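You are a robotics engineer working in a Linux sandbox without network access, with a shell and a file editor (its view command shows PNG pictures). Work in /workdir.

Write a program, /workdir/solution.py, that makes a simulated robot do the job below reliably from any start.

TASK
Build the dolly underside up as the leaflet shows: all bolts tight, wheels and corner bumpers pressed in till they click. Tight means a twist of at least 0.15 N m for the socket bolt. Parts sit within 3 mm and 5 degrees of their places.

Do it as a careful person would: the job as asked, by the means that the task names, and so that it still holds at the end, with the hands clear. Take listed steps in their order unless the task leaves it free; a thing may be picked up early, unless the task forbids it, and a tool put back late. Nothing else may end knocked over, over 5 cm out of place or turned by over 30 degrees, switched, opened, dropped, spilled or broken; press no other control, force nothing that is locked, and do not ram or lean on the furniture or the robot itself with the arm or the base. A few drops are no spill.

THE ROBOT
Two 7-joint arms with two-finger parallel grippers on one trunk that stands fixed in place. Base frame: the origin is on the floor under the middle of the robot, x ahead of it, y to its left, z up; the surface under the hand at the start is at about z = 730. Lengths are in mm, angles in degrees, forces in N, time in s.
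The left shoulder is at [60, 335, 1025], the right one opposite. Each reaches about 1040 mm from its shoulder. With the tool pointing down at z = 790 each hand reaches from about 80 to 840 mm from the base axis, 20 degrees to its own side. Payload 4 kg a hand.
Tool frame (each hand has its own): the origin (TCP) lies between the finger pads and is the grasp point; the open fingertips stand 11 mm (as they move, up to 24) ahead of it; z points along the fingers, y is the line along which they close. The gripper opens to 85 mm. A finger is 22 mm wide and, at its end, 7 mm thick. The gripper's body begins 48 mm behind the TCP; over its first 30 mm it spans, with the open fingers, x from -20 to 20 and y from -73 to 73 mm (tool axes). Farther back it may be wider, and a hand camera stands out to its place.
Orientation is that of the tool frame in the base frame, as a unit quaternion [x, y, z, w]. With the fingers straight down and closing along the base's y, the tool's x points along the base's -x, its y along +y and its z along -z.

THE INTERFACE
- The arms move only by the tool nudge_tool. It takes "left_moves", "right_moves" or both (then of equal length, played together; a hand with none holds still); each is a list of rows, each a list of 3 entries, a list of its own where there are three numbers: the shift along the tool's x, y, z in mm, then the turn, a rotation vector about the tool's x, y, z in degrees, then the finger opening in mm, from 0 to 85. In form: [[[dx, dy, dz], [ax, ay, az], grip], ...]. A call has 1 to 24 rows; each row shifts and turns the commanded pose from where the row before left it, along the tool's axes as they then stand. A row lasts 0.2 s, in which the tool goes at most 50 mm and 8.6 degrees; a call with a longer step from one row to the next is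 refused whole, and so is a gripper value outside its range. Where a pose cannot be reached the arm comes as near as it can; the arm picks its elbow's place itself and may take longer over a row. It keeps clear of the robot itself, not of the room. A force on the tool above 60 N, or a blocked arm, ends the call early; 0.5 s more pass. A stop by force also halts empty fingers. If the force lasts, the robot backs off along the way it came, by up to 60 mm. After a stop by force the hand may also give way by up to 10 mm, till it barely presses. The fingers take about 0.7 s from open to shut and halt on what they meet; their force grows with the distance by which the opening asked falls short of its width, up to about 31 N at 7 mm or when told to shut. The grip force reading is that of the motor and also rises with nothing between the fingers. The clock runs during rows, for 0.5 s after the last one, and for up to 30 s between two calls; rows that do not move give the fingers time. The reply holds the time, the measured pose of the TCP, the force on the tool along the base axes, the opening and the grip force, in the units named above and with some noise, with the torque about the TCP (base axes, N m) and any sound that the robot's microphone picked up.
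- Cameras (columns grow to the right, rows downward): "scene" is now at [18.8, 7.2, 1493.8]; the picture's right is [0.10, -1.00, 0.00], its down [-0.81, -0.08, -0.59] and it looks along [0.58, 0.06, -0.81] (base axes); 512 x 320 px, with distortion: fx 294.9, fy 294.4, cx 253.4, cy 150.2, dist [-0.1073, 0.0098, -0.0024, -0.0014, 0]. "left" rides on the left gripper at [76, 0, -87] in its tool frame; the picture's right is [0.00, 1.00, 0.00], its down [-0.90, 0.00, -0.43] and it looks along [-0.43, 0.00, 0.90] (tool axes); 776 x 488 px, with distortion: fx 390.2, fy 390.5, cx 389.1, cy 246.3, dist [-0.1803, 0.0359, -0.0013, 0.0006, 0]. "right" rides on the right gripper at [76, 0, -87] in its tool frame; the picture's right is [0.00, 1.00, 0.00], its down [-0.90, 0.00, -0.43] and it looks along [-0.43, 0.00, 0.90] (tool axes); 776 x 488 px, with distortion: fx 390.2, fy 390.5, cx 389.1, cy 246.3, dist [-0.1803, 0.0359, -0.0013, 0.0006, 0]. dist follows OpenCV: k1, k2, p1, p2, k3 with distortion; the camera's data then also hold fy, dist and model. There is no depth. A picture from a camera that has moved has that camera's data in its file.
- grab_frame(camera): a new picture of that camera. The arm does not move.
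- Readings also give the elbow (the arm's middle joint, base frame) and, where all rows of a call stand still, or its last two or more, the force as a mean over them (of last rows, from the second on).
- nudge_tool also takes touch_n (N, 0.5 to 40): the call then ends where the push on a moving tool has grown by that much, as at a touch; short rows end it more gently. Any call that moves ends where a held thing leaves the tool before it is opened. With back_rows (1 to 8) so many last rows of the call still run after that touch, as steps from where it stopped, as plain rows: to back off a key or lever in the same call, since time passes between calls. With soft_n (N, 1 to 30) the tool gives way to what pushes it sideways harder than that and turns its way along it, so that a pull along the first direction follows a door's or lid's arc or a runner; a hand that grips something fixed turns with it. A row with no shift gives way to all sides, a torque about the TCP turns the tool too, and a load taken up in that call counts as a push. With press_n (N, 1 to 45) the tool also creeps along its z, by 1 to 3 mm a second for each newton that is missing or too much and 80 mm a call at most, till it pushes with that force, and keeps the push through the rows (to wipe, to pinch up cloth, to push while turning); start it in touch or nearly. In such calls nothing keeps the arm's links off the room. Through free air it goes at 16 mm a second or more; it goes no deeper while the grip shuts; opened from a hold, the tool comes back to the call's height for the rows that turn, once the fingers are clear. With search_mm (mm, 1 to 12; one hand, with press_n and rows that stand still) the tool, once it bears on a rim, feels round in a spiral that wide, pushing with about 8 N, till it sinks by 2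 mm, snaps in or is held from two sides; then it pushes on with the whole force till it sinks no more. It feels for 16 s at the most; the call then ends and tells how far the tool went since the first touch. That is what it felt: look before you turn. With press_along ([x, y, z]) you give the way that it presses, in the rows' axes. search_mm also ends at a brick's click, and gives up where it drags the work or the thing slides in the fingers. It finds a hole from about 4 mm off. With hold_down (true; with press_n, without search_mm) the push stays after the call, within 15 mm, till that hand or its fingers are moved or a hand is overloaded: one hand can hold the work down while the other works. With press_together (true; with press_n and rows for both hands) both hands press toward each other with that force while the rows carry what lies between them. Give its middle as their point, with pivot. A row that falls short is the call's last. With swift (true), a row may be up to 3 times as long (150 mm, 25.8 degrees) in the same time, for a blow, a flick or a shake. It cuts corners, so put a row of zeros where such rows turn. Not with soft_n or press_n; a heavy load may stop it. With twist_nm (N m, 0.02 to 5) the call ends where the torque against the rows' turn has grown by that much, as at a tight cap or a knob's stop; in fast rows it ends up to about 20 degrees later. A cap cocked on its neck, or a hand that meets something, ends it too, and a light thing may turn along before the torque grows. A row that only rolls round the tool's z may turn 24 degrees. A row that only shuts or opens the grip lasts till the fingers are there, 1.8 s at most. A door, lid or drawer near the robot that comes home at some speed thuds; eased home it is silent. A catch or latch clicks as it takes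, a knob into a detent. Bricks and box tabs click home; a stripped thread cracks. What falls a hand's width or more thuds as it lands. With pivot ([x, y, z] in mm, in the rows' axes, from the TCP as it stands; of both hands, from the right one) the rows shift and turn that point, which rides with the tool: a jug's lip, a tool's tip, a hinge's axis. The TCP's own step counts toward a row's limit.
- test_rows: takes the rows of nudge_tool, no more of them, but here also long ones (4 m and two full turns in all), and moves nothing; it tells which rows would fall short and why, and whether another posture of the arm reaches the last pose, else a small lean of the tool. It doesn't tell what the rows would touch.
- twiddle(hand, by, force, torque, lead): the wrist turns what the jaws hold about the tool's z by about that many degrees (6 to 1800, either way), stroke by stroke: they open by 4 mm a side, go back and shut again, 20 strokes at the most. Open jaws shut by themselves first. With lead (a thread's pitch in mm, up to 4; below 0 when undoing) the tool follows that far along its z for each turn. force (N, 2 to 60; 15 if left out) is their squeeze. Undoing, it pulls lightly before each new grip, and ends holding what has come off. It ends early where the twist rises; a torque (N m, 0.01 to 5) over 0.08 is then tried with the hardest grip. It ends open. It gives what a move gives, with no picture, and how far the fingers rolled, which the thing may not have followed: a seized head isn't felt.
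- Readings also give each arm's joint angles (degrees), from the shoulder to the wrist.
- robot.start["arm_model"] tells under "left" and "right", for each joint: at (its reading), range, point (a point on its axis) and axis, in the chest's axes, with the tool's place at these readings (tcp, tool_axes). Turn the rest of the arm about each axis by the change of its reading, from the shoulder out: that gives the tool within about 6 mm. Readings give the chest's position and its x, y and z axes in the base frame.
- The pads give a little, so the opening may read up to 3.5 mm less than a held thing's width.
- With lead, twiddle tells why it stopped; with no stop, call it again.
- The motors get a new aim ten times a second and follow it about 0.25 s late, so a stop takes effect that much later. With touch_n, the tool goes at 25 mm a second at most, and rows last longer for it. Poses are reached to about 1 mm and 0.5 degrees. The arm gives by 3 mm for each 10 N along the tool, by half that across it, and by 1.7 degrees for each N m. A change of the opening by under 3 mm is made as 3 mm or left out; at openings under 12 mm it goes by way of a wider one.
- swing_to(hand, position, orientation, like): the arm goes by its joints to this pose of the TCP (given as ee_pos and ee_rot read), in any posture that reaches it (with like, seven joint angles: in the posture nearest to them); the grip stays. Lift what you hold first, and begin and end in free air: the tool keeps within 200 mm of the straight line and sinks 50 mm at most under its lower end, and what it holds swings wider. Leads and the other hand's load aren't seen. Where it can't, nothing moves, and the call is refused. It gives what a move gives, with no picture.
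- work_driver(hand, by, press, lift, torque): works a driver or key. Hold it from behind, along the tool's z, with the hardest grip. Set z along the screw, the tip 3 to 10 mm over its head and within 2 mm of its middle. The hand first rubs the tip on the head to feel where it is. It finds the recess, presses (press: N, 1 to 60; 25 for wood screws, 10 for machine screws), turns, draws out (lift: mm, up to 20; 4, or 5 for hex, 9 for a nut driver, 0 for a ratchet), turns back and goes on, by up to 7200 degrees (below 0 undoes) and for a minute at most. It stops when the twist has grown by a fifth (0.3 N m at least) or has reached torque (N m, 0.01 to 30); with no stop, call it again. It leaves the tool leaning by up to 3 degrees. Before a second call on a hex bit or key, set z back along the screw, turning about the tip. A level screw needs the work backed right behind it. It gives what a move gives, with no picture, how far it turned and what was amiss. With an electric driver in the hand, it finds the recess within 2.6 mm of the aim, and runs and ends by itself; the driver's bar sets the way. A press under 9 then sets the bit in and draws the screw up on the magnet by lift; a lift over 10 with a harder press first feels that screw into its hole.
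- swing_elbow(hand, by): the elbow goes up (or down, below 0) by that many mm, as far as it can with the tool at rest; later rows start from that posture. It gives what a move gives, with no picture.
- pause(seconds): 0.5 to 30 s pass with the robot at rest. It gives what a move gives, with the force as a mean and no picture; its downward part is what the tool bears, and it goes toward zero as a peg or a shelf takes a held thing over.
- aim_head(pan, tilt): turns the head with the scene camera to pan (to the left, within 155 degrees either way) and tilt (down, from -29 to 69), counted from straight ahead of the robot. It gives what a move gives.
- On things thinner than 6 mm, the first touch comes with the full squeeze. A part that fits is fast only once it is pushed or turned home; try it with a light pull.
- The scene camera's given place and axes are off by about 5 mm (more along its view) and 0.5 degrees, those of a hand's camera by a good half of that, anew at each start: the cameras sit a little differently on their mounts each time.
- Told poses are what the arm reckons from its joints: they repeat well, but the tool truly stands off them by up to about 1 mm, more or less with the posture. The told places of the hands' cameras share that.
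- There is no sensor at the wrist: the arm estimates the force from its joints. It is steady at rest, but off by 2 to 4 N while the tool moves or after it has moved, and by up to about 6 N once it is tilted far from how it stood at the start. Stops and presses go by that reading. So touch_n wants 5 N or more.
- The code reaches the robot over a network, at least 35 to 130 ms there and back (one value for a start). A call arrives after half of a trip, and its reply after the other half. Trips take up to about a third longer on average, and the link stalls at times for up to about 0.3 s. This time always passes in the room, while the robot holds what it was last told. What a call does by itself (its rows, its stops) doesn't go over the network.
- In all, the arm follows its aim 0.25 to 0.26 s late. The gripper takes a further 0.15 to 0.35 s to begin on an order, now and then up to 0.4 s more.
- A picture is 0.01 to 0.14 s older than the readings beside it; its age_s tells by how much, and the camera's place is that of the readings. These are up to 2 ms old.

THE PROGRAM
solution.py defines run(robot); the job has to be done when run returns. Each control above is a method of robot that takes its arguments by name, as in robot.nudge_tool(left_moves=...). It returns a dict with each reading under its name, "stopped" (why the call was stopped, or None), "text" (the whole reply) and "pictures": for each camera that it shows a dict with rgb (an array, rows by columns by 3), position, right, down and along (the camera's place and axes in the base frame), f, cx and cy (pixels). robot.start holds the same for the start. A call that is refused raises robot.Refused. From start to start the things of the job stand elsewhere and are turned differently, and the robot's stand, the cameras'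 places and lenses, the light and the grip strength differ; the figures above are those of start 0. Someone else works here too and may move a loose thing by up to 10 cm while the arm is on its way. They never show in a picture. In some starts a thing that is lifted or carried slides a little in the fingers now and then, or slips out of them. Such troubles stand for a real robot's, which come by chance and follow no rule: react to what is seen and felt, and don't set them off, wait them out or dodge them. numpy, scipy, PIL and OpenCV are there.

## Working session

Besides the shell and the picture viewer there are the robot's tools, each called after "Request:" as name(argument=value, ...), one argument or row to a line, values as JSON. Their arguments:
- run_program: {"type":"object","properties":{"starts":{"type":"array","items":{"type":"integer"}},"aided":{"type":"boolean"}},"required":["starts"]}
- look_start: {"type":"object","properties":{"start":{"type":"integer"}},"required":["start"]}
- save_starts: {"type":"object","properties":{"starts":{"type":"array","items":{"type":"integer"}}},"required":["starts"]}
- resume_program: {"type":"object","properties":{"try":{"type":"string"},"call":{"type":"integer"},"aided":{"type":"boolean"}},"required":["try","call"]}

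Start 0 reads:
clock: 0.0
left_ee_pos: [520.2, 158.0, 999.0]
left_ee_rot: [0.0, 1.0, 0.001, 0.0]
left_wrist_force: [0.0, 0.0, 0.0]
left_torque: [0.0, 0.0, 0.0]
left_grip_width: 85.3
left_grasp_force: 0.0
left_joint angles: [-3.4, 32.6, -40.7, 79.0, 21.3, 76.1, 142.2]
left_elbow: [281.8, 349.9, 1382.0]
right_ee_pos: [499.6, -214.4, 986.8]
right_ee_rot: [0.0, 1.0, 0.0, 0.001]
right_wrist_force: [0.0, 0.0, 0.0]
right_torque: [0.0, 0.0, 0.0]
right_grip_width: 85.3
right_grasp_force: 0.0
right_joint angles: [-17.3, 31.4, -51.0, 87.9, 25.1, 72.7, 142.9]
right_elbow: [263.1, -401.0, 1387.0]
chest position: [-0.2, 0.0, 1025.0]
chest axes: [[1.0, 0.0004, 0.0], [-0.0004, 1.0, 0.0], [0.0, 0.0, 1.0]]
head pan, tilt: [5.4, 54.0]
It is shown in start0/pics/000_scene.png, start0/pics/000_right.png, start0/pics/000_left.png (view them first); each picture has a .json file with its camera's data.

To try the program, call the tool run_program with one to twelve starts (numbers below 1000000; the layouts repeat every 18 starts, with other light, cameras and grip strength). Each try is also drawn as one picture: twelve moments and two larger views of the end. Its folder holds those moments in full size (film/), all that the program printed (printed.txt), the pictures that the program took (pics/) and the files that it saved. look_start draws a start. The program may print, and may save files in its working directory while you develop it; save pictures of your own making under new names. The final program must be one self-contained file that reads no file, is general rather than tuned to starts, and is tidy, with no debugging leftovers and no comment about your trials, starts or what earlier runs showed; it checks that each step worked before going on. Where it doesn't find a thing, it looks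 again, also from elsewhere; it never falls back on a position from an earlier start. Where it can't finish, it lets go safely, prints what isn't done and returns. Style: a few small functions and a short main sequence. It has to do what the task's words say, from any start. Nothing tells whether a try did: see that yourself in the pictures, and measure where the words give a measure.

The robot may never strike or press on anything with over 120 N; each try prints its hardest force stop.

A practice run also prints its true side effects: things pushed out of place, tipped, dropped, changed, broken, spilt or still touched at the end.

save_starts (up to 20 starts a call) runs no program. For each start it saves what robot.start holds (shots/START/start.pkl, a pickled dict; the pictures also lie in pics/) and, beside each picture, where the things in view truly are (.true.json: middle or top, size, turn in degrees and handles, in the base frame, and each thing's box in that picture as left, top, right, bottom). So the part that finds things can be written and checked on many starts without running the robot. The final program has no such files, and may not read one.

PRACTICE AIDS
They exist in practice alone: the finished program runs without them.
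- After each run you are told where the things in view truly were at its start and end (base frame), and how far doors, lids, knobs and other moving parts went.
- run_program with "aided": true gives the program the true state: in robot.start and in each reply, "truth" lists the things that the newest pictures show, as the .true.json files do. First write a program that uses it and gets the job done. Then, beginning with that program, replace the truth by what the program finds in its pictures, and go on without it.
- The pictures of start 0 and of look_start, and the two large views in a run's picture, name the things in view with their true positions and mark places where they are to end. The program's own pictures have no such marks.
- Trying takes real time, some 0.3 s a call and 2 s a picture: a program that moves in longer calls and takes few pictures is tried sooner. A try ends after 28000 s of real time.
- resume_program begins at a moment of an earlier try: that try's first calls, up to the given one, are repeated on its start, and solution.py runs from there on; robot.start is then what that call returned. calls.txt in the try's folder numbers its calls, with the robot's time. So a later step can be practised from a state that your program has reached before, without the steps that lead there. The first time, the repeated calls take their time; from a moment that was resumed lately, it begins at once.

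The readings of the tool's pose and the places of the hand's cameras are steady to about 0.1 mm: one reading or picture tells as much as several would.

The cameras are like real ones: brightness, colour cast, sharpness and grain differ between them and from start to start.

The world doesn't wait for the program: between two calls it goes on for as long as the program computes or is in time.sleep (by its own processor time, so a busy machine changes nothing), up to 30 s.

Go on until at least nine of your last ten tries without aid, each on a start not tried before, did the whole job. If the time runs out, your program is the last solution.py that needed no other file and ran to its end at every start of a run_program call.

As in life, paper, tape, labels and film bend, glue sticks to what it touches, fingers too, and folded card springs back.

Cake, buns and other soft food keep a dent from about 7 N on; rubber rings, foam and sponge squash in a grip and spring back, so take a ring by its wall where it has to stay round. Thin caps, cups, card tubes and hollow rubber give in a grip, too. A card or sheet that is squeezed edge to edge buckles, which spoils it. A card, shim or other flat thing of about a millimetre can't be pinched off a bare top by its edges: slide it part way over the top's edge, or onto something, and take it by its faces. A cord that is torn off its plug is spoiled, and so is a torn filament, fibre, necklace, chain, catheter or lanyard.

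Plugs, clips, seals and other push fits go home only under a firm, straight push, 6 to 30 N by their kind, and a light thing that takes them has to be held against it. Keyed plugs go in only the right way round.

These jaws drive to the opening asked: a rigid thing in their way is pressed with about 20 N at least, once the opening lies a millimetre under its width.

```bash
cd /workdir; ls -laR . | head -60; cat start0/pics/*.json; nproc; free -g; python3 -c "import cv2, scipy, numpy; print(cv2.__version__, scipy.__version__, numpy.__version__)"; python3 --version
```

```text
.:
total 16
drwxr-xr-x  4 agent agent 4096 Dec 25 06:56 .
drwxr-xr-x 22 root  root  4096 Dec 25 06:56 ..
drwxr-xr-x  2 agent agent 4096 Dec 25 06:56 pics
drwxr-xr-x  3 agent agent 4096 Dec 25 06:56 start0

./pics:
total 8
drwxr-xr-x 2 agent agent 4096 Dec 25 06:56 .
drwxr-xr-x 4 agent agent 4096 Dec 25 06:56 ..

./start0:
total 12
drwxr-xr-x 3 agent agent 4096 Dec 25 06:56 .
drwxr-xr-x 4 agent agent 4096 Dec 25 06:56 ..
drwxr-xr-x 2 agent agent 4096 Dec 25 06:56 pics

./start0/pics:
total 1228
drwxr-xr-x 2 agent agent   4096 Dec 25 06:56 .
drwxr-xr-x 3 agent agent   4096 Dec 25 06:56 ..
-rw-r--r-- 1 agent agent    271 Jan  1  1970 000_left.json
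-rw-r--r-- 1 agent agent 504244 Jan  1  1970 000_left.png
-rw-r--r-- 1 agent agent    271 Jan  1  1970 000_right.json
-rw-r--r-- 1 agent agent 495710 Jan  1  1970 000_right.png
-rw-r--r-- 1 agent agent    272 Jan  1  1970 000_scene.json
-rw-r--r-- 1 agent agent 229087 Jan  1  1970 000_scene.png
{"position": [443.8, 158.0, 1086.5], "right": [-0.0014, 1.0, 0.001], "down": [0.9026, 0.0008, 0.4304], "along": [0.4304, 0.0015, -0.9026], "f": 390.2, "cx": 389.1, "cy": 246.3, "fy": 390.5, "dist": [-0.1803, 0.0359, -0.0013, 0.0006, 0], "model": "radial", "age_s": 0.105}{"position": [423.5, -214.1, 1072.3], "right": [-0.0008, 1.0, 0.0005], "down": [0.902, 0.0005, 0.4316], "along": [0.4316, 0.0008, -0.902], "f": 390.2, "cx": 389.1, "cy": 246.3, "fy": 390.5, "dist": [-0.1803, 0.0359, -0.0013, 0.0006, 0], "model": "radial", "age_s": 0.116}{"position": [18.8, 7.2, 1493.8], "right": [0.0952, -0.9955, 0.0], "down": [-0.8057, -0.077, -0.5873], "along": [0.5846, 0.0559, -0.8094], "f": 294.9, "cx": 253.4, "cy": 150.2, "fy": 294.4, "dist": [-0.1073, 0.0098, -0.0024, -0.0014, 0], "model": "radial", "age_s": 0.104}2
               total        used        free      shared  buff/cache   available
Mem:               3           0           3           0           0           3
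Swap:              0           0           0
4.12.0 1.16.1 2.3.5
Python 3.13.15
```

View /workdir/start0/pics/000_scene.png

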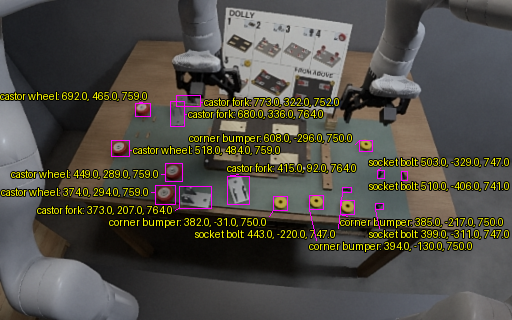

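View /workdir/start0/pics/000_right.png

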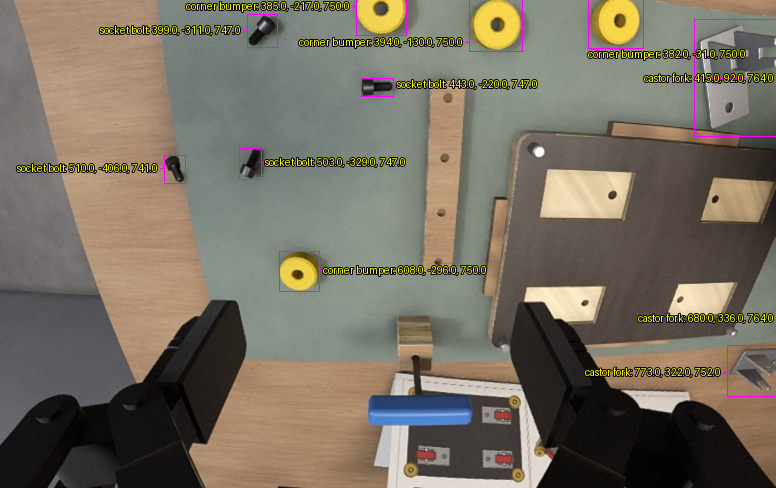

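View /workdir/start0/pics/000_left.png

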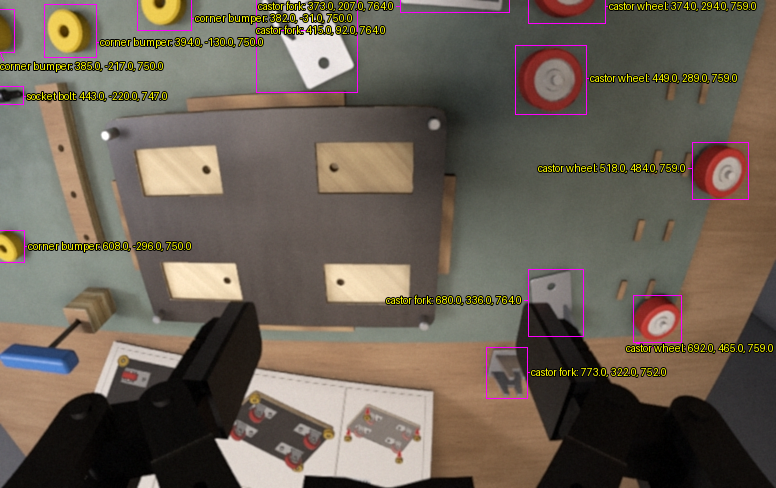

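Request:
save_starts(
  starts=[0,1,2,3,4,5,6,7,8,9,10,11,12,13,14,15,16,17],
)

```text
shots/0: start.pkl, pics/000_scene.true.json, pics/000_right.true.json, pics/000_left.true.json
shots/1: start.pkl, pics/000_scene.true.json, pics/000_right.true.json, pics/000_left.true.json
shots/2: start.pkl, pics/000_scene.true.json, pics/000_right.true.json, pics/000_left.true.json
shots/3: start.pkl, pics/000_scene.true.json, pics/000_right.true.json, pics/000_left.true.json
shots/4: start.pkl, pics/000_scene.true.json, pics/000_right.true.json, pics/000_left.true.json
shots/5: start.pkl, pics/000_scene.true.json, pics/000_right.true.json, pics/000_left.true.json
shots/6: start.pkl, pics/000_scene.true.json, pics/000_right.true.json, pics/000_left.true.json
shots/7: start.pkl, pics/000_scene.true.json, pics/000_right.true.json, pics/000_left.true.json
shots/8: start.pkl, pics/000_scene.true.json, pics/000_right.true.json, pics/000_left.true.json
shots/9: start.pkl, pics/000_scene.true.json, pics/000_right.true.json, pics/000_left.true.json
shots/10: start.pkl, pics/000_scene.true.json, pics/000_right.true.json, pics/000_left.true.json
shots/11: start.pkl, pics/000_scene.true.json, pics/000_right.true.json, pics/000_left.true.json
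shots/12: start.pkl, pics/000_scene.true.json, pics/000_right.true.json, pics/000_left.true.json
shots/13: start.pkl, pics/000_scene.true.json, pics/000_right.true.json, pics/000_left.true.json
shots/14: start.pkl, pics/000_scene.true.json, pics/000_right.true.json, pics/000_left.true.json
shots/15: start.pkl, pics/000_scene.true.json, pics/000_right.true.json, pics/000_left.true.json
shots/16: start.pkl, pics/000_scene.true.json, pics/000_right.true.json, pics/000_left.true.json
shots/17: start.pkl, pics/000_scene.true.json, pics/000_right.true.json, pics/000_left.true.json
```

Request:
look_start(
  start=1,
)

```text
clock: 0.0
left_ee_pos: [497.9, 218.0, 989.5]
left_ee_rot: [0.0, 1.0, 0.0, 0.0]
left_wrist_force: [0.0, 0.0, 0.0]
left_torque: [0.0, 0.0, 0.0]
left_grip_width: 85.2
left_grasp_force: 0.0
left_joint angles: [-10.4, 26.9, -37.4, 88.3, 16.9, 70.6, 150.4]
left_elbow: [242.9, 370.0, 1402.2]
right_ee_pos: [508.7, -191.1, 1020.6]
right_ee_rot: [-0.001, 1.0, 0.0, 0.0]
right_wrist_force: [0.0, 0.0, 0.0]
right_torque: [0.0, 0.0, 0.0]
right_grip_width: 85.2
right_grasp_force: 0.2
right_joint angles: [-13.2, 31.6, -51.1, 80.5, 24.5, 79.3, 142.0]
right_elbow: [269.3, -387.1, 1386.0]
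chest position: [-0.1, 0.1, 1024.7]
chest axes: [[1.0, 0.0, 0.0], [0.0, 1.0, 0.0], [0.0, 0.0, 1.0]]
head pan, tilt: [7.2, 50.8]
pictures: runs/002_start1/pics/000_scene.png, runs/002_start1/pics/000_right.png, runs/002_start1/pics/000_left.png
```

```bash
cd /workdir; ls -R shots/0 runs; for f in shots/0/pics/*.true.json; do echo $f; cat $f; echo; done; python3 -c "
import pickle
d=pickle.load(open('shots/0/start.pkl','rb'))
for k,v in d.items():
    if k=='pictures':
        for c,p in v.items():
            print(c,{a:(b if a!='rgb' else b.shape) for a,b in p.items()})
    else: print(k,':',v)
"
```

```text
runs:
002_start1

runs/002_start1:
pics

runs/002_start1/pics:
000_left.json
000_left.png
000_right.json
000_right.png
000_scene.json
000_scene.png

shots/0:
pics
start.pkl

shots/0/pics:
000_left.json
000_left.png
000_left.true.json
000_right.json
000_right.png
000_right.true.json
000_scene.json
000_scene.png
000_scene.true.json
shots/0/pics/000_left.true.json
{"time_s": 0.0, "things": [{"name": "castor fork", "centre": [415.0, 92.0, 764.0], "size": [82.0, 44.0, 44.0], "yaw": 24.0, "tilt": 0, "foot_top_z": [742.0, 786.0], "box": [256, -27, 357, 92]}, {"name": "castor fork", "centre": [373.0, 207.0, 764.0], "size": [82.0, 44.0, 44.0], "yaw": -92.0, "tilt": 0, "foot_top_z": [742.0, 786.0], "box": [400, -41, 509, 12]}, {"name": "castor fork", "centre": [680.0, 336.0, 764.0], "size": [82.0, 44.0, 44.0], "yaw": -165.0, "tilt": 0, "foot_top_z": [742.0, 786.0], "box": [528, 269, 583, 336]}, {"name": "castor fork", "centre": [773.0, 322.0, 752.0], "size": [82.0, 44.0, 44.0], "yaw": 87.0, "tilt": 0, "foot_top_z": [730.0, 774.0], "box": [486, 347, 527, 398]}, {"name": "socket bolt", "centre": [510.0, -406.0, 741.0], "size": [13.0, 13.0, 24.0], "yaw": -141.0, "tilt": 119, "foot_top_z":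 [729.0, 753.0]}, {"name": "castor wheel", "centre": [692.0, 465.0, 759.0], "size": [50.0, 34.0, 50.0], "yaw": 12.0, "tilt": 90, "foot_top_z": [742.0, 776.0], "box": [633, 295, 681, 342]}, {"name": "corner bumper", "centre": [385.0, -217.0, 750.0], "size": [36.0, 36.0, 16.0], "yaw": 158.0, "tilt": 0, "foot_top_z": [742.0, 758.0], "box": [-7, 9, 14, 52]}, {"name": "socket bolt", "centre": [503.0, -329.0, 747.0], "size": [13.0, 13.0, 24.0], "yaw": 99.0, "tilt": 78, "foot_top_z": [737.0, 758.0]}, {"name": "castor wheel", "centre": [518.0, 484.0, 759.0], "size": [50.0, 34.0, 50.0], "yaw": 113.0, "tilt": 90, "foot_top_z": [742.0, 776.0], "box": [692, 142, 748, 199]}, {"name": "corner bumper", "centre": [382.0, -31.0, 750.0], "size": [36.0, 36.0, 16.0], "yaw": -9.0, "tilt": 0, "foot_top_z": [742.0, 758.0], "box": [137, -25, 191, 30]}, {"name": "socket bolt", "centre": [399.0, -311.0, 747.0], "size": [13.0, 13.0, 24.0], "yaw": 3.0, "tilt": 78, "foot_top_z": [737.0, 758.0]}, {"name": "castor wheel", "centre": [449.0, 289.0, 759.0], "size": [50.0, 34.0, 50.0], "yaw": 3.0, "tilt": 90, "foot_top_z": [742.0, 776.0], "box": [515, 45, 586, 114]}, {"name": "corner bumper", "centre": [608.0, -296.0, 750.0], "size": [36.0, 36.0, 16.0], "yaw": 159.0, "tilt": 0, "foot_top_z": [742.0, 758.0], "box": [-9, 230, 24, 262]}, {"name": "socket bolt", "centre": [443.0, -220.0, 747.0], "size": [13.0, 13.0, 24.0], "yaw": 39.0, "tilt": 78, "foot_top_z": [737.0, 758.0], "box": [-8, 86, 23, 104]}, {"name": "castor wheel", "centre": [374.0, 294.0, 759.0], "size": [50.0, 34.0, 50.0], "yaw": -54.0, "tilt": 90, "foot_top_z": [742.0, 776.0], "box": [528, -34, 605, 23]}, {"name": "corner bumper", "centre": [394.0, -130.0, 750.0], "size": [36.0, 36.0, 16.0], "yaw": 83.0, "tilt": 0, "foot_top_z": [742.0, 758.0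], "box": [44, 4, 96, 57]}]}
shots/0/pics/000_right.true.json
{"time_s": 0.0, "things": [{"name": "castor fork", "centre": [415.0, 92.0, 764.0], "size": [82.0, 44.0, 44.0], "yaw": 24.0, "tilt": 0, "foot_top_z": [742.0, 786.0], "box": [694, 19, 786, 136]}, {"name": "castor fork", "centre": [373.0, 207.0, 764.0], "size": [82.0, 44.0, 44.0], "yaw": -92.0, "tilt": 0, "foot_top_z": [742.0, 786.0]}, {"name": "castor fork", "centre": [680.0, 336.0, 764.0], "size": [82.0, 44.0, 44.0], "yaw": -165.0, "tilt": 0, "foot_top_z": [742.0, 786.0], "box": [780, 296, 795, 341]}, {"name": "castor fork", "centre": [773.0, 322.0, 752.0], "size": [82.0, 44.0, 44.0], "yaw": 87.0, "tilt": 0, "foot_top_z": [730.0, 774.0], "box": [727, 345, 787, 396]}, {"name": "socket bolt", "centre": [510.0, -406.0, 741.0], "size": [13.0, 13.0, 24.0], "yaw": -141.0, "tilt": 119, "foot_top_z": [729.0, 753.0], "box": [164, 155, 185, 183]}, {"name": "castor wheel", "centre": [692.0, 465.0, 759.0], "size": [50.0, 34.0, 50.0], "yaw": 12.0, "tilt": 90, "foot_top_z": [742.0, 776.0]}, {"name": "corner bumper", "centre": [385.0, -217.0, 750.0], "size": [36.0, 36.0, 16.0], "yaw": 158.0, "tilt": 0, "foot_top_z": [742.0, 758.0], "box": [356, -16, 406, 35]}, {"name": "socket bolt", "centre": [503.0, -329.0, 747.0], "size": [13.0, 13.0, 24.0], "yaw": 99.0, "tilt": 78, "foot_top_z": [737.0, 758.0], "box": [239, 148, 261, 179]}, {"name": "castor wheel", "centre": [518.0, 484.0, 759.0], "size": [50.0, 34.0, 50.0], "yaw": 113.0, "tilt": 90, "foot_top_z": [742.0, 776.0]}, {"name": "corner bumper", "centre": [382.0, -31.0, 750.0], "size": [36.0, 36.0, 16.0], "yaw": -9.0, "tilt": 0, "foot_top_z": [742.0, 758.0], "box": [588, -7, 643, 48]}, {"name": "socket bolt", "centre": [399.0, -311.0, 747.0], "size": [13.0, 13.0, 24.0], "yaw":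 3.0, "tilt": 78, "foot_top_z": [737.0, 758.0], "box": [247, 14, 277, 47]}, {"name": "castor wheel", "centre": [449.0, 289.0, 759.0], "size": [50.0, 34.0, 50.0], "yaw": 3.0, "tilt": 90, "foot_top_z": [742.0, 776.0]}, {"name": "corner bumper", "centre": [608.0, -296.0, 750.0], "size": [36.0, 36.0, 16.0], "yaw": 159.0, "tilt": 0, "foot_top_z": [742.0, 758.0], "box": [279, 251, 319, 291]}, {"name": "socket bolt", "centre": [443.0, -220.0, 747.0], "size": [13.0, 13.0, 24.0], "yaw": 39.0, "tilt": 78, "foot_top_z": [737.0, 758.0], "box": [361, 78, 393, 96]}, {"name": "castor wheel", "centre": [374.0, 294.0, 759.0], "size": [50.0, 34.0, 50.0], "yaw": -54.0, "tilt": 90, "foot_top_z": [742.0, 776.0]}, {"name": "corner bumper", "centre": [394.0, -130.0, 750.0], "size": [36.0, 36.0, 16.0], "yaw": 83.0, "tilt": 0, "foot_top_z": [742.0, 758.0], "box": [469, -2, 522, 51]}]}
shots/0/pics/000_scene.true.json
{"time_s": 0.0, "things": [{"name": "castor fork", "centre": [415.0, 92.0, 764.0], "size": [82.0, 44.0, 44.0], "yaw": 24.0, "tilt": 0, "foot_top_z": [742.0, 786.0], "box": [227, 176, 249, 204]}, {"name": "castor fork", "centre": [373.0, 207.0, 764.0], "size": [82.0, 44.0, 44.0], "yaw": -92.0, "tilt": 0, "foot_top_z": [742.0, 786.0], "box": [179, 186, 211, 208]}, {"name": "castor fork", "centre": [680.0, 336.0, 764.0], "size": [82.0, 44.0, 44.0], "yaw": -165.0, "tilt": 0, "foot_top_z": [742.0, 786.0], "box": [170, 101, 184, 126]}, {"name": "castor fork", "centre": [773.0, 322.0, 752.0], "size": [82.0, 44.0, 44.0], "yaw": 87.0, "tilt": 0, "foot_top_z": [730.0, 774.0], "box": [176, 95, 200, 106]}, {"name": "socket bolt", "centre": [510.0, -406.0, 741.0], "size": [13.0, 13.0, 24.0], "yaw": -141.0, "tilt": 119, "foot_top_z": [729.0, 753.0], "box": [401, 171, 407, 180]}, {"name": "castor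 wheel", "centre": [692.0, 465.0, 759.0], "size": [50.0, 34.0, 50.0], "yaw": 12.0, "tilt": 90, "foot_top_z": [742.0, 776.0], "box": [135, 103, 150, 116]}, {"name": "corner bumper", "centre": [385.0, -217.0, 750.0], "size": [36.0, 36.0, 16.0], "yaw": 158.0, "tilt": 0, "foot_top_z": [742.0, 758.0], "box": [340, 200, 354, 214]}, {"name": "socket bolt", "centre": [503.0, -329.0, 747.0], "size": [13.0, 13.0, 24.0], "yaw": 99.0, "tilt": 78, "foot_top_z": [737.0, 758.0], "box": [377, 170, 384, 178]}, {"name": "castor wheel", "centre": [518.0, 484.0, 759.0], "size": [50.0, 34.0, 50.0], "yaw": 113.0, "tilt": 90, "foot_top_z": [742.0, 776.0], "box": [111, 140, 129, 156]}, {"name": "corner bumper", "centre": [382.0, -31.0, 750.0], "size": [36.0, 36.0, 16.0], "yaw": -9.0, "tilt": 0, "foot_top_z": [742.0, 758.0], "box": [273, 196, 287, 210]}, {"name": "socket bolt", "centre": [399.0, -311.0, 747.0], "size": [13.0, 13.0, 24.0], "yaw": 3.0, "tilt": 78, "foot_top_z": [737.0, 758.0], "box": [375, 203, 383, 209]}, {"name": "castor wheel", "centre": [449.0, 289.0, 759.0], "size": [50.0, 34.0, 50.0], "yaw": 3.0, "tilt": 90, "foot_top_z": [742.0, 776.0], "box": [165, 163, 182, 181]}, {"name": "corner bumper", "centre": [608.0, -296.0, 750.0], "size": [36.0, 36.0, 16.0], "yaw": 159.0, "tilt": 0, "foot_top_z": [742.0, 758.0], "box": [359, 140, 372, 151]}, {"name": "socket bolt", "centre": [443.0, -220.0, 747.0], "size": [13.0, 13.0, 24.0], "yaw": 39.0, "tilt": 78, "foot_top_z": [737.0, 758.0], "box": [342, 187, 351, 192]}, {"name": "castor wheel", "centre": [374.0, 294.0, 759.0], "size": [50.0, 34.0, 50.0], "yaw": -54.0, "tilt": 90, "foot_top_z": [742.0, 776.0], "box": [155, 185, 175, 204]}, {"name": "corner bumper", "centre": [394.0, -130.0, 750.0], "size": [36.0, 36.0, 16.0], "yaw": 83.0, "tilt":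 0, "foot_top_z": [742.0, 758.0], "box": [309, 195, 323, 209]}]}
stopped : None
text : clock: 0.0
left_ee_pos: [520.2, 158.0, 999.0]
left_ee_rot: [0.0, 1.0, 0.001, 0.0]
left_wrist_force: [0.0, 0.0, 0.0]
left_torque: [0.0, 0.0, 0.0]
left_grip_width: 85.3
left_grasp_force: 0.0
left_joint angles: [-3.4, 32.6, -40.7, 79.0, 21.3, 76.1, 142.2]
left_elbow: [281.8, 349.9, 1382.0]
right_ee_pos: [499.6, -214.4, 986.8]
right_ee_rot: [0.0, 1.0, 0.0, 0.001]
right_wrist_force: [0.0, 0.0, 0.0]
right_torque: [0.0, 0.0, 0.0]
right_grip_width: 85.3
right_grasp_force: 0.0
right_joint angles: [-17.3, 31.4, -51.0, 87.9, 25.1, 72.7, 142.9]
right_elbow: [263.1, -401.0, 1387.0]
chest position: [-0.2, 0.0, 1025.0]
chest axes: [[1.0, 0.0004, 0.0], [-0.0004, 1.0, 0.0], [0.0, 0.0, 1.0]]
head pan, tilt: [5.4, 54.0]
clock : 0.0
left_ee_pos : [520.2, 158.0, 999.0]
left_ee_rot : [0.0, 1.0, 0.001, 0.0]
left_wrist_force : [0.0, 0.0, 0.0]
left_torque : [0.0, 0.0, 0.0]
left_grip_width : 85.3
left_grasp_force : 0.0
left_joint angles : [-3.4, 32.6, -40.7, 79.0, 21.3, 76.1, 142.2]
left_elbow : [281.8, 349.9, 1382.0]
right_ee_pos : [499.6, -214.4, 986.8]
right_ee_rot : [0.0, 1.0, 0.0, 0.001]
right_wrist_force : [0.0, 0.0, 0.0]
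right_torque : [0.0, 0.0, 0.0]
right_grip_width : 85.3
right_grasp_force : 0.0
right_joint angles : [-17.3, 31.4, -51.0, 87.9, 25.1, 72.7, 142.9]
right_elbow : [263.1, -401.0, 1387.0]
chest position : [-0.2, 0.0, 1025.0]
chest axes : [[1.0, 0.0004, 0.0], [-0.0004, 1.0, 0.0], [0.0, 0.0, 1.0]]
head pan, tilt : [5.4, 54.0]
scene {'position': array([  18.8,    7.2, 1493.8]), 'right': array([ 0.0952, -0.9955,  0.    ]), 'down': array([-0.8057, -0.077 , -0.5873]), 'along': array([ 0.5846,  0.0559, -0.8094]), 'f': 294.9, 'cx': 253.4, 'cy': 150.2, 'fy': 294.4, 'dist': array([-0.1073,  0.0098, -0.0024, -0.0014,  0.    ]), 'model': 'radial', 'age_s': 0.104, 'rgb': (320, 512, 3)}
right {'position': array([ 423.5, -214.1, 1072.3]), 'right': array([-8.e-04,  1.e+00,  5.e-04]), 'down': array([9.020e-01, 5.000e-04, 4.316e-01]), 'along': array([ 4.316e-01,  8.000e-04, -9.020e-01]), 'f': 390.2, 'cx': 389.1, 'cy': 246.3, 'fy': 390.5, 'dist': array([-0.1803,  0.0359, -0.0013,  0.0006,  0.    ]), 'model': 'radial', 'age_s': 0.116, 'rgb': (488, 776, 3)}
left {'position': array([ 443.8,  158. , 1086.5]), 'right': array([-0.0014,  1.    ,  0.001 ]), 'down': array([9.026e-01, 8.000e-04, 4.304e-01]), 'along': array([ 0.4304,  0.0015, -0.9026]), 'f': 390.2, 'cx': 389.1, 'cy': 246.3, 'fy': 390.5, 'dist': array([-0.1803,  0.0359, -0.0013,  0.0006,  0.    ]), 'model': 'radial', 'age_s': 0.105, 'rgb': (488, 776, 3)}
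arm_model : {'left': {'at': [-3.38, 32.6, -40.67, 78.97, 21.26, 76.14, 142.16], 'range': [[-175.0, 175.0], [-126.0, 126.0], [-175.0, 175.0], [2.0, 145.0], [-175.0, 175.0], [-117.0, 117.0], [-175.0, 175.0]], 'point': [[60.0, 330.0, -128.4], [59.7, 335.4, 0.0], [172.5, 348.4, 177.2], [282.4, 350.1, 356.7], [439.0, 220.9, 308.9], [520.1, 157.7, 283.5], [520.0, 157.7, 116.1]], 'axis': [[0.0, 0.0, -1.0], [-0.059, 0.9983, 0.0], [0.5378, 0.0318, 0.8425], [0.5033, 0.7896, -0.3511], [0.7667, -0.5954, -0.2399], [0.6135, 0.7897, 0.0009], [0.0002, 0.001, -1.0]], 'slides': [False, False, False, False, False, False, False], 'tcp': [520.1, 157.9, -26.0], 'tool_axes': [[-1.0, 0.0001, -0.0002], [0.0001, 1.0, 0.001], [0.0002, 0.001, -1.0]]}, 'right': {'at': [-17.28, 31.37, -50.99, 87.9, 25.08, 72.69, 142.87], 'range': [[-175.0, 175.0], [-126.0, 126.0], [-175.0, 175.0], [2.0, 145.0], [-175.0, 175.0], [-117.0, 117.0], [-175.0, 175.0]], 'point': [[60.0, -330.0, -128.4], [58.4, -335.1, 0.0], [161.1, -373.7, 179.6], [262.8, -401.2, 361.8], [418.7, -276.0, 302.7], [499.3, -214.8, 271.3], [499.5, -214.6, 103.9]], 'axis': [[0.0, 0.0, 1.0], [0.297, 0.9549, 0.0], [-0.497, 0.1546, -0.8539], [-0.4465, 0.7982, 0.4044], [-0.7618, -0.5762, 0.2961], [-0.6034, 0.7975, -0.0005], [-0.0015, -0.0006, 1.0]], 'slides': [False, False, False, False, False, False, False], 'tcp': [499.7, -214.5, -38.2], 'tool_axes': [[-1.0, 0.0002, -0.0015], [0.0002, 1.0, 0.0006], [0.0015, 0.0006, -1.0]]}}
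```

View /workdir/runs/002_start1/pics/000_scene.png

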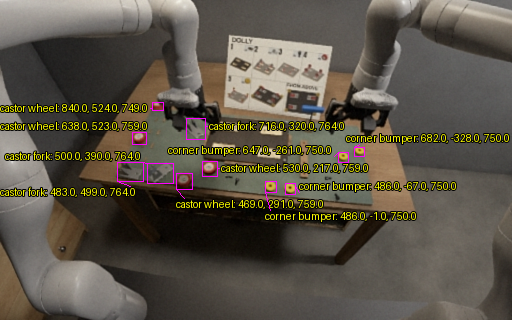

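```bash
cd /workdir; mkdir -p dev view; cat > dev/sheet.py <<'E'
import pickle, numpy as np, cv2, json
for part in range(2):
    ims=[]
    for s in range(part*9,part*9+9):
        d=pickle.load(open(f'shots/{s}/start.pkl','rb'))
        im=d['pictures']['scene']['rgb'][:250,60:460,::-1].copy()
        im=cv2.resize(im,None,fx=1.6,fy=1.6,interpolation=cv2.INTER_CUBIC)
        cv2.putText(im,str(s),(5,25),0,0.9,(0,255,255),2)
        ims.append(im)
    cv2.imwrite(f'view/sheet{part}.png',np.vstack([np.hstack(ims[i*3:i*3+3]) for i in range(3)]))
for s in range(18):
    th={}
    for c in ['scene','left','right']:
        for t in json.load(open(f'shots/{s}/pics/000_{c}.true.json'))['things']:
            th[(t['name'],tuple(t['centre']))]=t
    print('start',s,len(th))
    for n in sorted(set(k[0] for k in th)):
        print('  ',n,[ (*map(int,t['centre']),int(t['yaw']),t['tilt']) for k,t in th.items() if k[0]==n], set(tuple(t['size']) for k,t in th.items() if k[0]==n))
E
python3 dev/sheet.py
```

```text
start 0 16
   castor fork [(415, 92, 764, 24, 0), (373, 207, 764, -92, 0), (680, 336, 764, -165, 0), (773, 322, 752, 87, 0)] {(82.0, 44.0, 44.0)}
   castor wheel [(692, 465, 759, 12, 90), (518, 484, 759, 113, 90), (449, 289, 759, 3, 90), (374, 294, 759, -54, 90)] {(50.0, 34.0, 50.0)}
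   corner bumper [(385, -217, 750, 158, 0), (382, -31, 750, -9, 0), (608, -296, 750, 159, 0), (394, -130, 750, 83, 0)] {(36.0, 36.0, 16.0)}
   socket bolt [(510, -406, 741, -141, 119), (503, -329, 747, 99, 78), (399, -311, 747, 3, 78), (443, -220, 747, 39, 78)] {(13.0, 13.0, 24.0)}
start 1 16
   castor fork [(500, 390, 764, -35, 0), (483, 499, 764, -95, 0), (857, 374, 752, -92, 0), (716, 320, 764, -130, 0)] {(82.0, 44.0, 44.0)}
   castor wheel [(469, 291, 759, -72, 90), (638, 523, 759, 49, 90), (530, 217, 759, 77, 90), (840, 524, 749, -156, 82)] {(50.0, 34.0, 50.0)}
   corner bumper [(486, -67, 750, 117, 0), (647, -261, 750, 24, 0), (682, -328, 750, 178, 0), (486, -1, 750, 62, 0)] {(36.0, 36.0, 16.0)}
   socket bolt [(546, -202, 747, -22, 78), (493, 114, 747, 118, 78), (476, -225, 747, 69, 78), (511, 143, 747, -39, 78)] {(13.0, 13.0, 24.0)}
start 2 16
   castor fork [(523, 422, 764, -118, 0), (825, 530, 764, 111, 0), (698, 366, 764, -96, 0), (790, 335, 764, 31, 0)] {(82.0, 44.0, 44.0)}
   castor wheel [(482, 198, 759, -37, 90), (722, 561, 749, 98, 93), (588, 328, 759, 72, 90), (548, 519, 759, -14, 90)] {(50.0, 34.0, 50.0)}
   corner bumper [(508, -237, 750, -20, 0), (485, -70, 750, 148, 0), (607, -196, 750, -144, 0), (494, -295, 750, 10, 0)] {(36.0, 36.0, 16.0)}
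   socket bolt [(545, 27, 747, 3, 78), (634, -140, 747, 100, 78), (532, -144, 747, 164, 78), (541, 157, 747, 75, 78)] {(13.0, 13.0, 24.0)}
start 3 16
   castor fork [(364, -29, 764, 143, 0), (393, 255, 764, -32, 0), (632, 223, 764, 14, 0), (642, 300, 764, 165, 0)] {(82.0, 44.0, 44.0)}
   castor wheel [(340, 460, 749, -16, 69), (442, 462, 754, 107, 98), (548, 460, 749, 93, 91), (690, 416, 749, -2, 89)] {(50.0, 34.0, 50.0)}
   corner bumper [(381, -455, 748, 119, 42), (366, -322, 750, 101, 0), (589, -434, 750, -51, 0), (518, -403, 750, -132, 0)] {(36.0, 36.0, 16.0)}
   socket bolt [(358, -108, 747, 43, 78), (374, -386, 747, 98, 78), (348, 61, 747, 175, 78), (345, -274, 747, 175, 78)] {(13.0, 13.0, 24.0)}
start 4 16
   castor fork [(343, 407, 764, 88, 0), (466, 370, 764, -61, 0), (548, 416, 764, -96, 0), (662, 467, 764, 9, 0)] {(82.0, 44.0, 44.0)}
   castor wheel [(329, 295, 759, 82, 90), (522, 610, 749, 88, 89), (324, 539, 759, -25, 90), (648, 546, 759, -136, 90)] {(50.0, 34.0, 50.0)}
   corner bumper [(501, -235, 750, -43, 0), (512, -137, 750, -173, 0), (366, -230, 750, 103, 0), (438, -305, 748, -160, 42)] {(36.0, 36.0, 16.0)}
   socket bolt [(352, -163, 747, -12, 78), (583, -215, 747, 107, 78), (399, 8, 747, 86, 78), (404, 202, 747, 107, 78)] {(13.0, 13.0, 24.0)}
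start 5 16
   castor fork [(441, 219, 764, 72, 0), (368, 52, 764, 6, 0), (736, 266, 752, -18, 0), (631, 266, 764, -86, 0)] {(82.0, 44.0, 44.0)}
   castor wheel [(524, 267, 759, -114, 90), (357, 200, 759, -78, 90), (465, 386, 759, 116, 90), (659, 444, 759, 40, 90)] {(50.0, 34.0, 50.0)}
   corner bumper [(388, -259, 750, -13, 0), (347, -103, 750, -175, 0), (591, -432, 750, -4, 0), (504, -419, 750, -107, 0)] {(36.0, 36.0, 16.0)}
   socket bolt [(550, -427, 747, 65, 78), (464, -356, 747, 50, 78), (619, -361, 747, -5, 78), (355, -388, 747, -8, 78)] {(13.0, 13.0, 24.0)}
start 6 16
   castor fork [(465, 247, 764, 43, 0), (573, 266, 764, -82, 0), (661, 241, 764, 98, 0), (771, 291, 764, -72, 0)] {(82.0, 44.0, 44.0)}
   castor wheel [(470, 417, 759, -141, 90), (700, 448, 759, -164, 90), (590, 373, 759, -1, 90), (606, 460, 749, -171, 112)] {(50.0, 34.0, 50.0)}
   corner bumper [(469, -430, 750, 180, 0), (509, -294, 750, 77, 0), (622, -356, 750, 88, 0), (459, -70, 750, -81, 0)] {(36.0, 36.0, 16.0)}
   socket bolt [(467, -301, 747, -5, 78), (431, -216, 747, 9, 78), (406, -81, 742, 178, 29), (430, -158, 747, 49, 78)] {(13.0, 13.0, 24.0)}
start 7 16
   castor fork [(351, 100, 764, -45, 0), (465, 296, 764, 7, 0), (548, 366, 764, -96, 0), (636, 319, 764, -69, 0)] {(82.0, 44.0, 44.0)}
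   castor wheel [(410, 516, 759, -104, 90), (460, 445, 759, 2, 90), (690, 494, 749, 143, 102), (344, 316, 759, 82, 90)] {(50.0, 34.0, 50.0)}
   corner bumper [(357, -29, 750, 21, 0), (438, -295, 750, 136, 0), (333, -237, 750, 146, 0), (324, -102, 750, -178, 0)] {(36.0, 36.0, 16.0)}
   socket bolt [(387, -329, 747, 172, 78), (424, -75, 747, 80, 78), (503, -328, 747, 40, 78), (582, -311, 747, 96, 78)] {(13.0, 13.0, 24.0)}
start 8 16
   castor fork [(460, 327, 764, 2, 0), (440, 464, 764, 6, 0), (648, 366, 764, -96, 0), (769, 365, 764, 33, 0)] {(82.0, 44.0, 44.0)}
   castor wheel [(610, 546, 759, -170, 90), (479, 202, 759, -53, 90), (792, 462, 754, 66, 124), (693, 544, 759, 98, 90)] {(50.0, 34.0, 50.0)}
   corner bumper [(475, -68, 750, 79, 0), (437, -233, 750, -154, 0), (485, -153, 750, -176, 0), (685, -319, 750, 180, 0)] {(36.0, 36.0, 16.0)}
   socket bolt [(501, 91, 747, 166, 78), (484, -309, 747, -85, 78), (444, 138, 747, -6, 78), (446, 97, 747, 140, 78)] {(13.0, 13.0, 24.0)}
start 9 16
   castor fork [(619, 335, 764, 44, 0), (471, 446, 764, 89, 0), (709, 398, 764, -90, 0), (856, 375, 759, -10, 10)] {(82.0, 44.0, 44.0)}
   castor wheel [(513, 560, 749, -155, 110), (637, 560, 749, -113, 98), (475, 294, 759, 45, 90)] {(50.0, 34.0, 50.0)}
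   corner bumper [(735, -334, 750, 8, 0), (680, -300, 750, -13, 0), (485, -211, 750, -101, 0), (488, -57, 750, 112, 0)] {(36.0, 36.0, 16.0)}
   hex key [(780, -135, 805, -90, 0)] {(84.0, 18.0, 118.0)}
   socket bolt [(560, -286, 747, 62, 78), (470, 159, 747, 6, 78), (539, -177, 747, -72, 78), (758, -281, 747, 121, 78)] {(13.0, 13.0, 24.0)}
start 10 16
   castor fork [(447, 343, 764, -90, 0), (529, 336, 764, 97, 0), (647, 268, 764, 145, 0), (653, 357, 764, -166, 0)] {(82.0, 44.0, 44.0)}
   castor wheel [(778, 482, 759, 37, 90), (659, 513, 753, 117, 103), (588, 513, 753, -27, 59), (757, 406, 759, -104, 90)] {(50.0, 34.0, 50.0)}
   corner bumper [(479, -198, 750, -171, 0), (493, -399, 750, -47, 0), (667, -378, 750, 133, 0), (471, -265, 750, -97, 0)] {(36.0, 36.0, 16.0)}
   socket bolt [(497, -338, 747, -38, 78), (447, -307, 747, 30, 78), (462, -337, 747, 69, 78), (602, -252, 747, -64, 78)] {(13.0, 13.0, 24.0)}
start 11 16
   castor fork [(340, 366, 764, -90, 0), (419, 384, 764, -77, 0), (498, 366, 764, -96, 0), (582, 400, 764, 138, 0)] {(82.0, 44.0, 44.0)}
   castor wheel [(279, 257, 759, -21, 90), (335, 189, 759, 77, 90), (284, 474, 759, 120, 90), (454, 548, 759, -90, 90)] {(50.0, 34.0, 50.0)}
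   corner bumper [(342, -301, 750, -128, 0), (490, -266, 750, 156, 0), (296, -70, 750, -173, 0), (302, -180, 750, 179, 0)] {(36.0, 36.0, 16.0)}
   socket bolt [(347, 21, 747, 28, 78), (282, 86, 747, -108, 78), (311, -126, 747, 15, 78), (283, -284, 747, 62, 78)] {(13.0, 13.0, 24.0)}
start 12 16
   castor fork [(292, 311, 764, 142, 0), (413, 568, 758, -180, 23), (498, 366, 764, -96, 0), (672, 378, 758, 41, 8)] {(82.0, 44.0, 44.0)}
   castor wheel [(299, 200, 759, 126, 90), (403, 418, 759, -75, 90), (503, 563, 753, -141, 115), (624, 525, 759, 83, 90)] {(50.0, 34.0, 50.0)}
   corner bumper [(291, -244, 750, -130, 0), (297, -160, 750, -135, 0), (477, -335, 750, -45, 0), (431, -263, 750, 28, 0)] {(36.0, 36.0, 16.0)}
   socket bolt [(371, -80, 747, 26, 78), (413, -341, 747, 126, 78), (282, -87, 747, 7, 78), (422, -179, 747, 150, 78)] {(13.0, 13.0, 24.0)}
start 13 16
   castor fork [(512, 425, 764, -25, 0), (395, 258, 764, -110, 0), (598, 366, 764, -96, 0), (732, 357, 764, -13, 0)] {(82.0, 44.0, 44.0)}
   castor wheel [(396, 562, 754, 7, 47), (727, 449, 759, -155, 90), (391, 475, 759, -99, 90), (477, 560, 749, 172, 112)] {(50.0, 34.0, 50.0)}
   corner bumper [(510, -179, 750, -5, 0), (414, -91, 750, 51, 0), (408, -219, 750, -84, 0), (414, -331, 750, -117, 0)] {(36.0, 36.0, 16.0)}
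   socket bolt [(469, -335, 747, 40, 78), (641, -299, 747, 62, 78), (429, 75, 747, 69, 78), (642, -246, 747, 28, 78)] {(13.0, 13.0, 24.0)}
start 14 16
   castor fork [(447, 270, 764, 2, 0), (367, 101, 764, -123, 0), (548, 316, 764, -96, 0), (652, 334, 764, 81, 0)] {(82.0, 44.0, 44.0)}
   castor wheel [(391, 475, 759, 170, 90), (366, 206, 759, 77, 90), (466, 376, 759, -41, 90), (480, 489, 759, -127, 90)] {(50.0, 34.0, 50.0)}
   corner bumper [(467, -406, 748, -95, 39), (326, -77, 750, -13, 0), (519, -399, 750, 86, 0), (342, -147, 750, -37, 0)] {(36.0, 36.0, 16.0)}
   socket bolt [(388, -254, 747, 76, 78), (368, -346, 747, 32, 78), (418, -275, 747, -49, 78), (330, -306, 747, 45, 78)] {(13.0, 13.0, 24.0)}
start 15 16
   castor fork [(347, 354, 764, 176, 0), (451, 407, 764, 41, 0), (548, 366, 764, -96, 0), (649, 391, 764, -97, 0)] {(82.0, 44.0, 44.0)}
   castor wheel [(357, 461, 759, 45, 90), (613, 560, 749, 43, 74), (371, 563, 753, 160, 125), (466, 318, 759, -172, 90)] {(50.0, 34.0, 50.0)}
   corner bumper [(478, -205, 750, 37, 0), (377, 9, 750, -72, 0), (366, -177, 750, -156, 0), (349, -116, 750, -125, 0)] {(36.0, 36.0, 16.0)}
   socket bolt [(378, -336, 747, 47, 78), (388, 63, 747, -16, 78), (357, -38, 747, -166, 78), (483, -85, 747, 1, 78)] {(13.0, 13.0, 24.0)}
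start 16 16
   castor fork [(328, 342, 764, 38, 0), (275, 171, 764, -87, 0), (683, 426, 752, -19, 0), (553, 401, 764, 97, 0)] {(82.0, 44.0, 44.0)}
   castor wheel [(279, 517, 759, 81, 90), (456, 560, 749, -168, 112), (565, 486, 759, -142, 90), (320, 439, 759, -138, 90)] {(50.0, 34.0, 50.0)}
   corner bumper [(353, -165, 750, -172, 0), (313, -316, 750, -156, 0), (540, -291, 750, -32, 0), (378, -234, 750, -75, 0)] {(36.0, 36.0, 16.0)}
   dolly deck [(485, 100, 758, -90, 0)] {(310.0, 220.0, 33.0)}
   hex key [(580, -135, 805, -90, 0)] {(84.0, 18.0, 118.0)}
   socket bolt [(318, -259, 747, 68, 78), (417, -315, 747, -4, 78)] {(13.0, 13.0, 24.0)}
start 17 16
   castor fork [(339, 464, 761, 68, 13), (473, 266, 764, -82, 0), (548, 266, 764, -96, 0), (695, 251, 761, -10, 13)] {(82.0, 44.0, 44.0)}
   castor wheel [(332, 158, 759, -13, 90), (332, 367, 759, 178, 90), (546, 430, 759, 83, 90), (655, 362, 759, -49, 90)] {(50.0, 34.0, 50.0)}
   corner bumper [(422, -458, 746, 62, 33), (550, -460, 746, 8, 29), (344, -331, 750, -71, 0), (348, -162, 750, 18, 0)] {(36.0, 36.0, 16.0)}
   socket bolt [(306, -90, 742, 174, 29), (491, -182, 747, 1, 78), (363, -230, 747, 36, 78), (370, -389, 747, -94, 78)] {(13.0, 13.0, 24.0)}
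```

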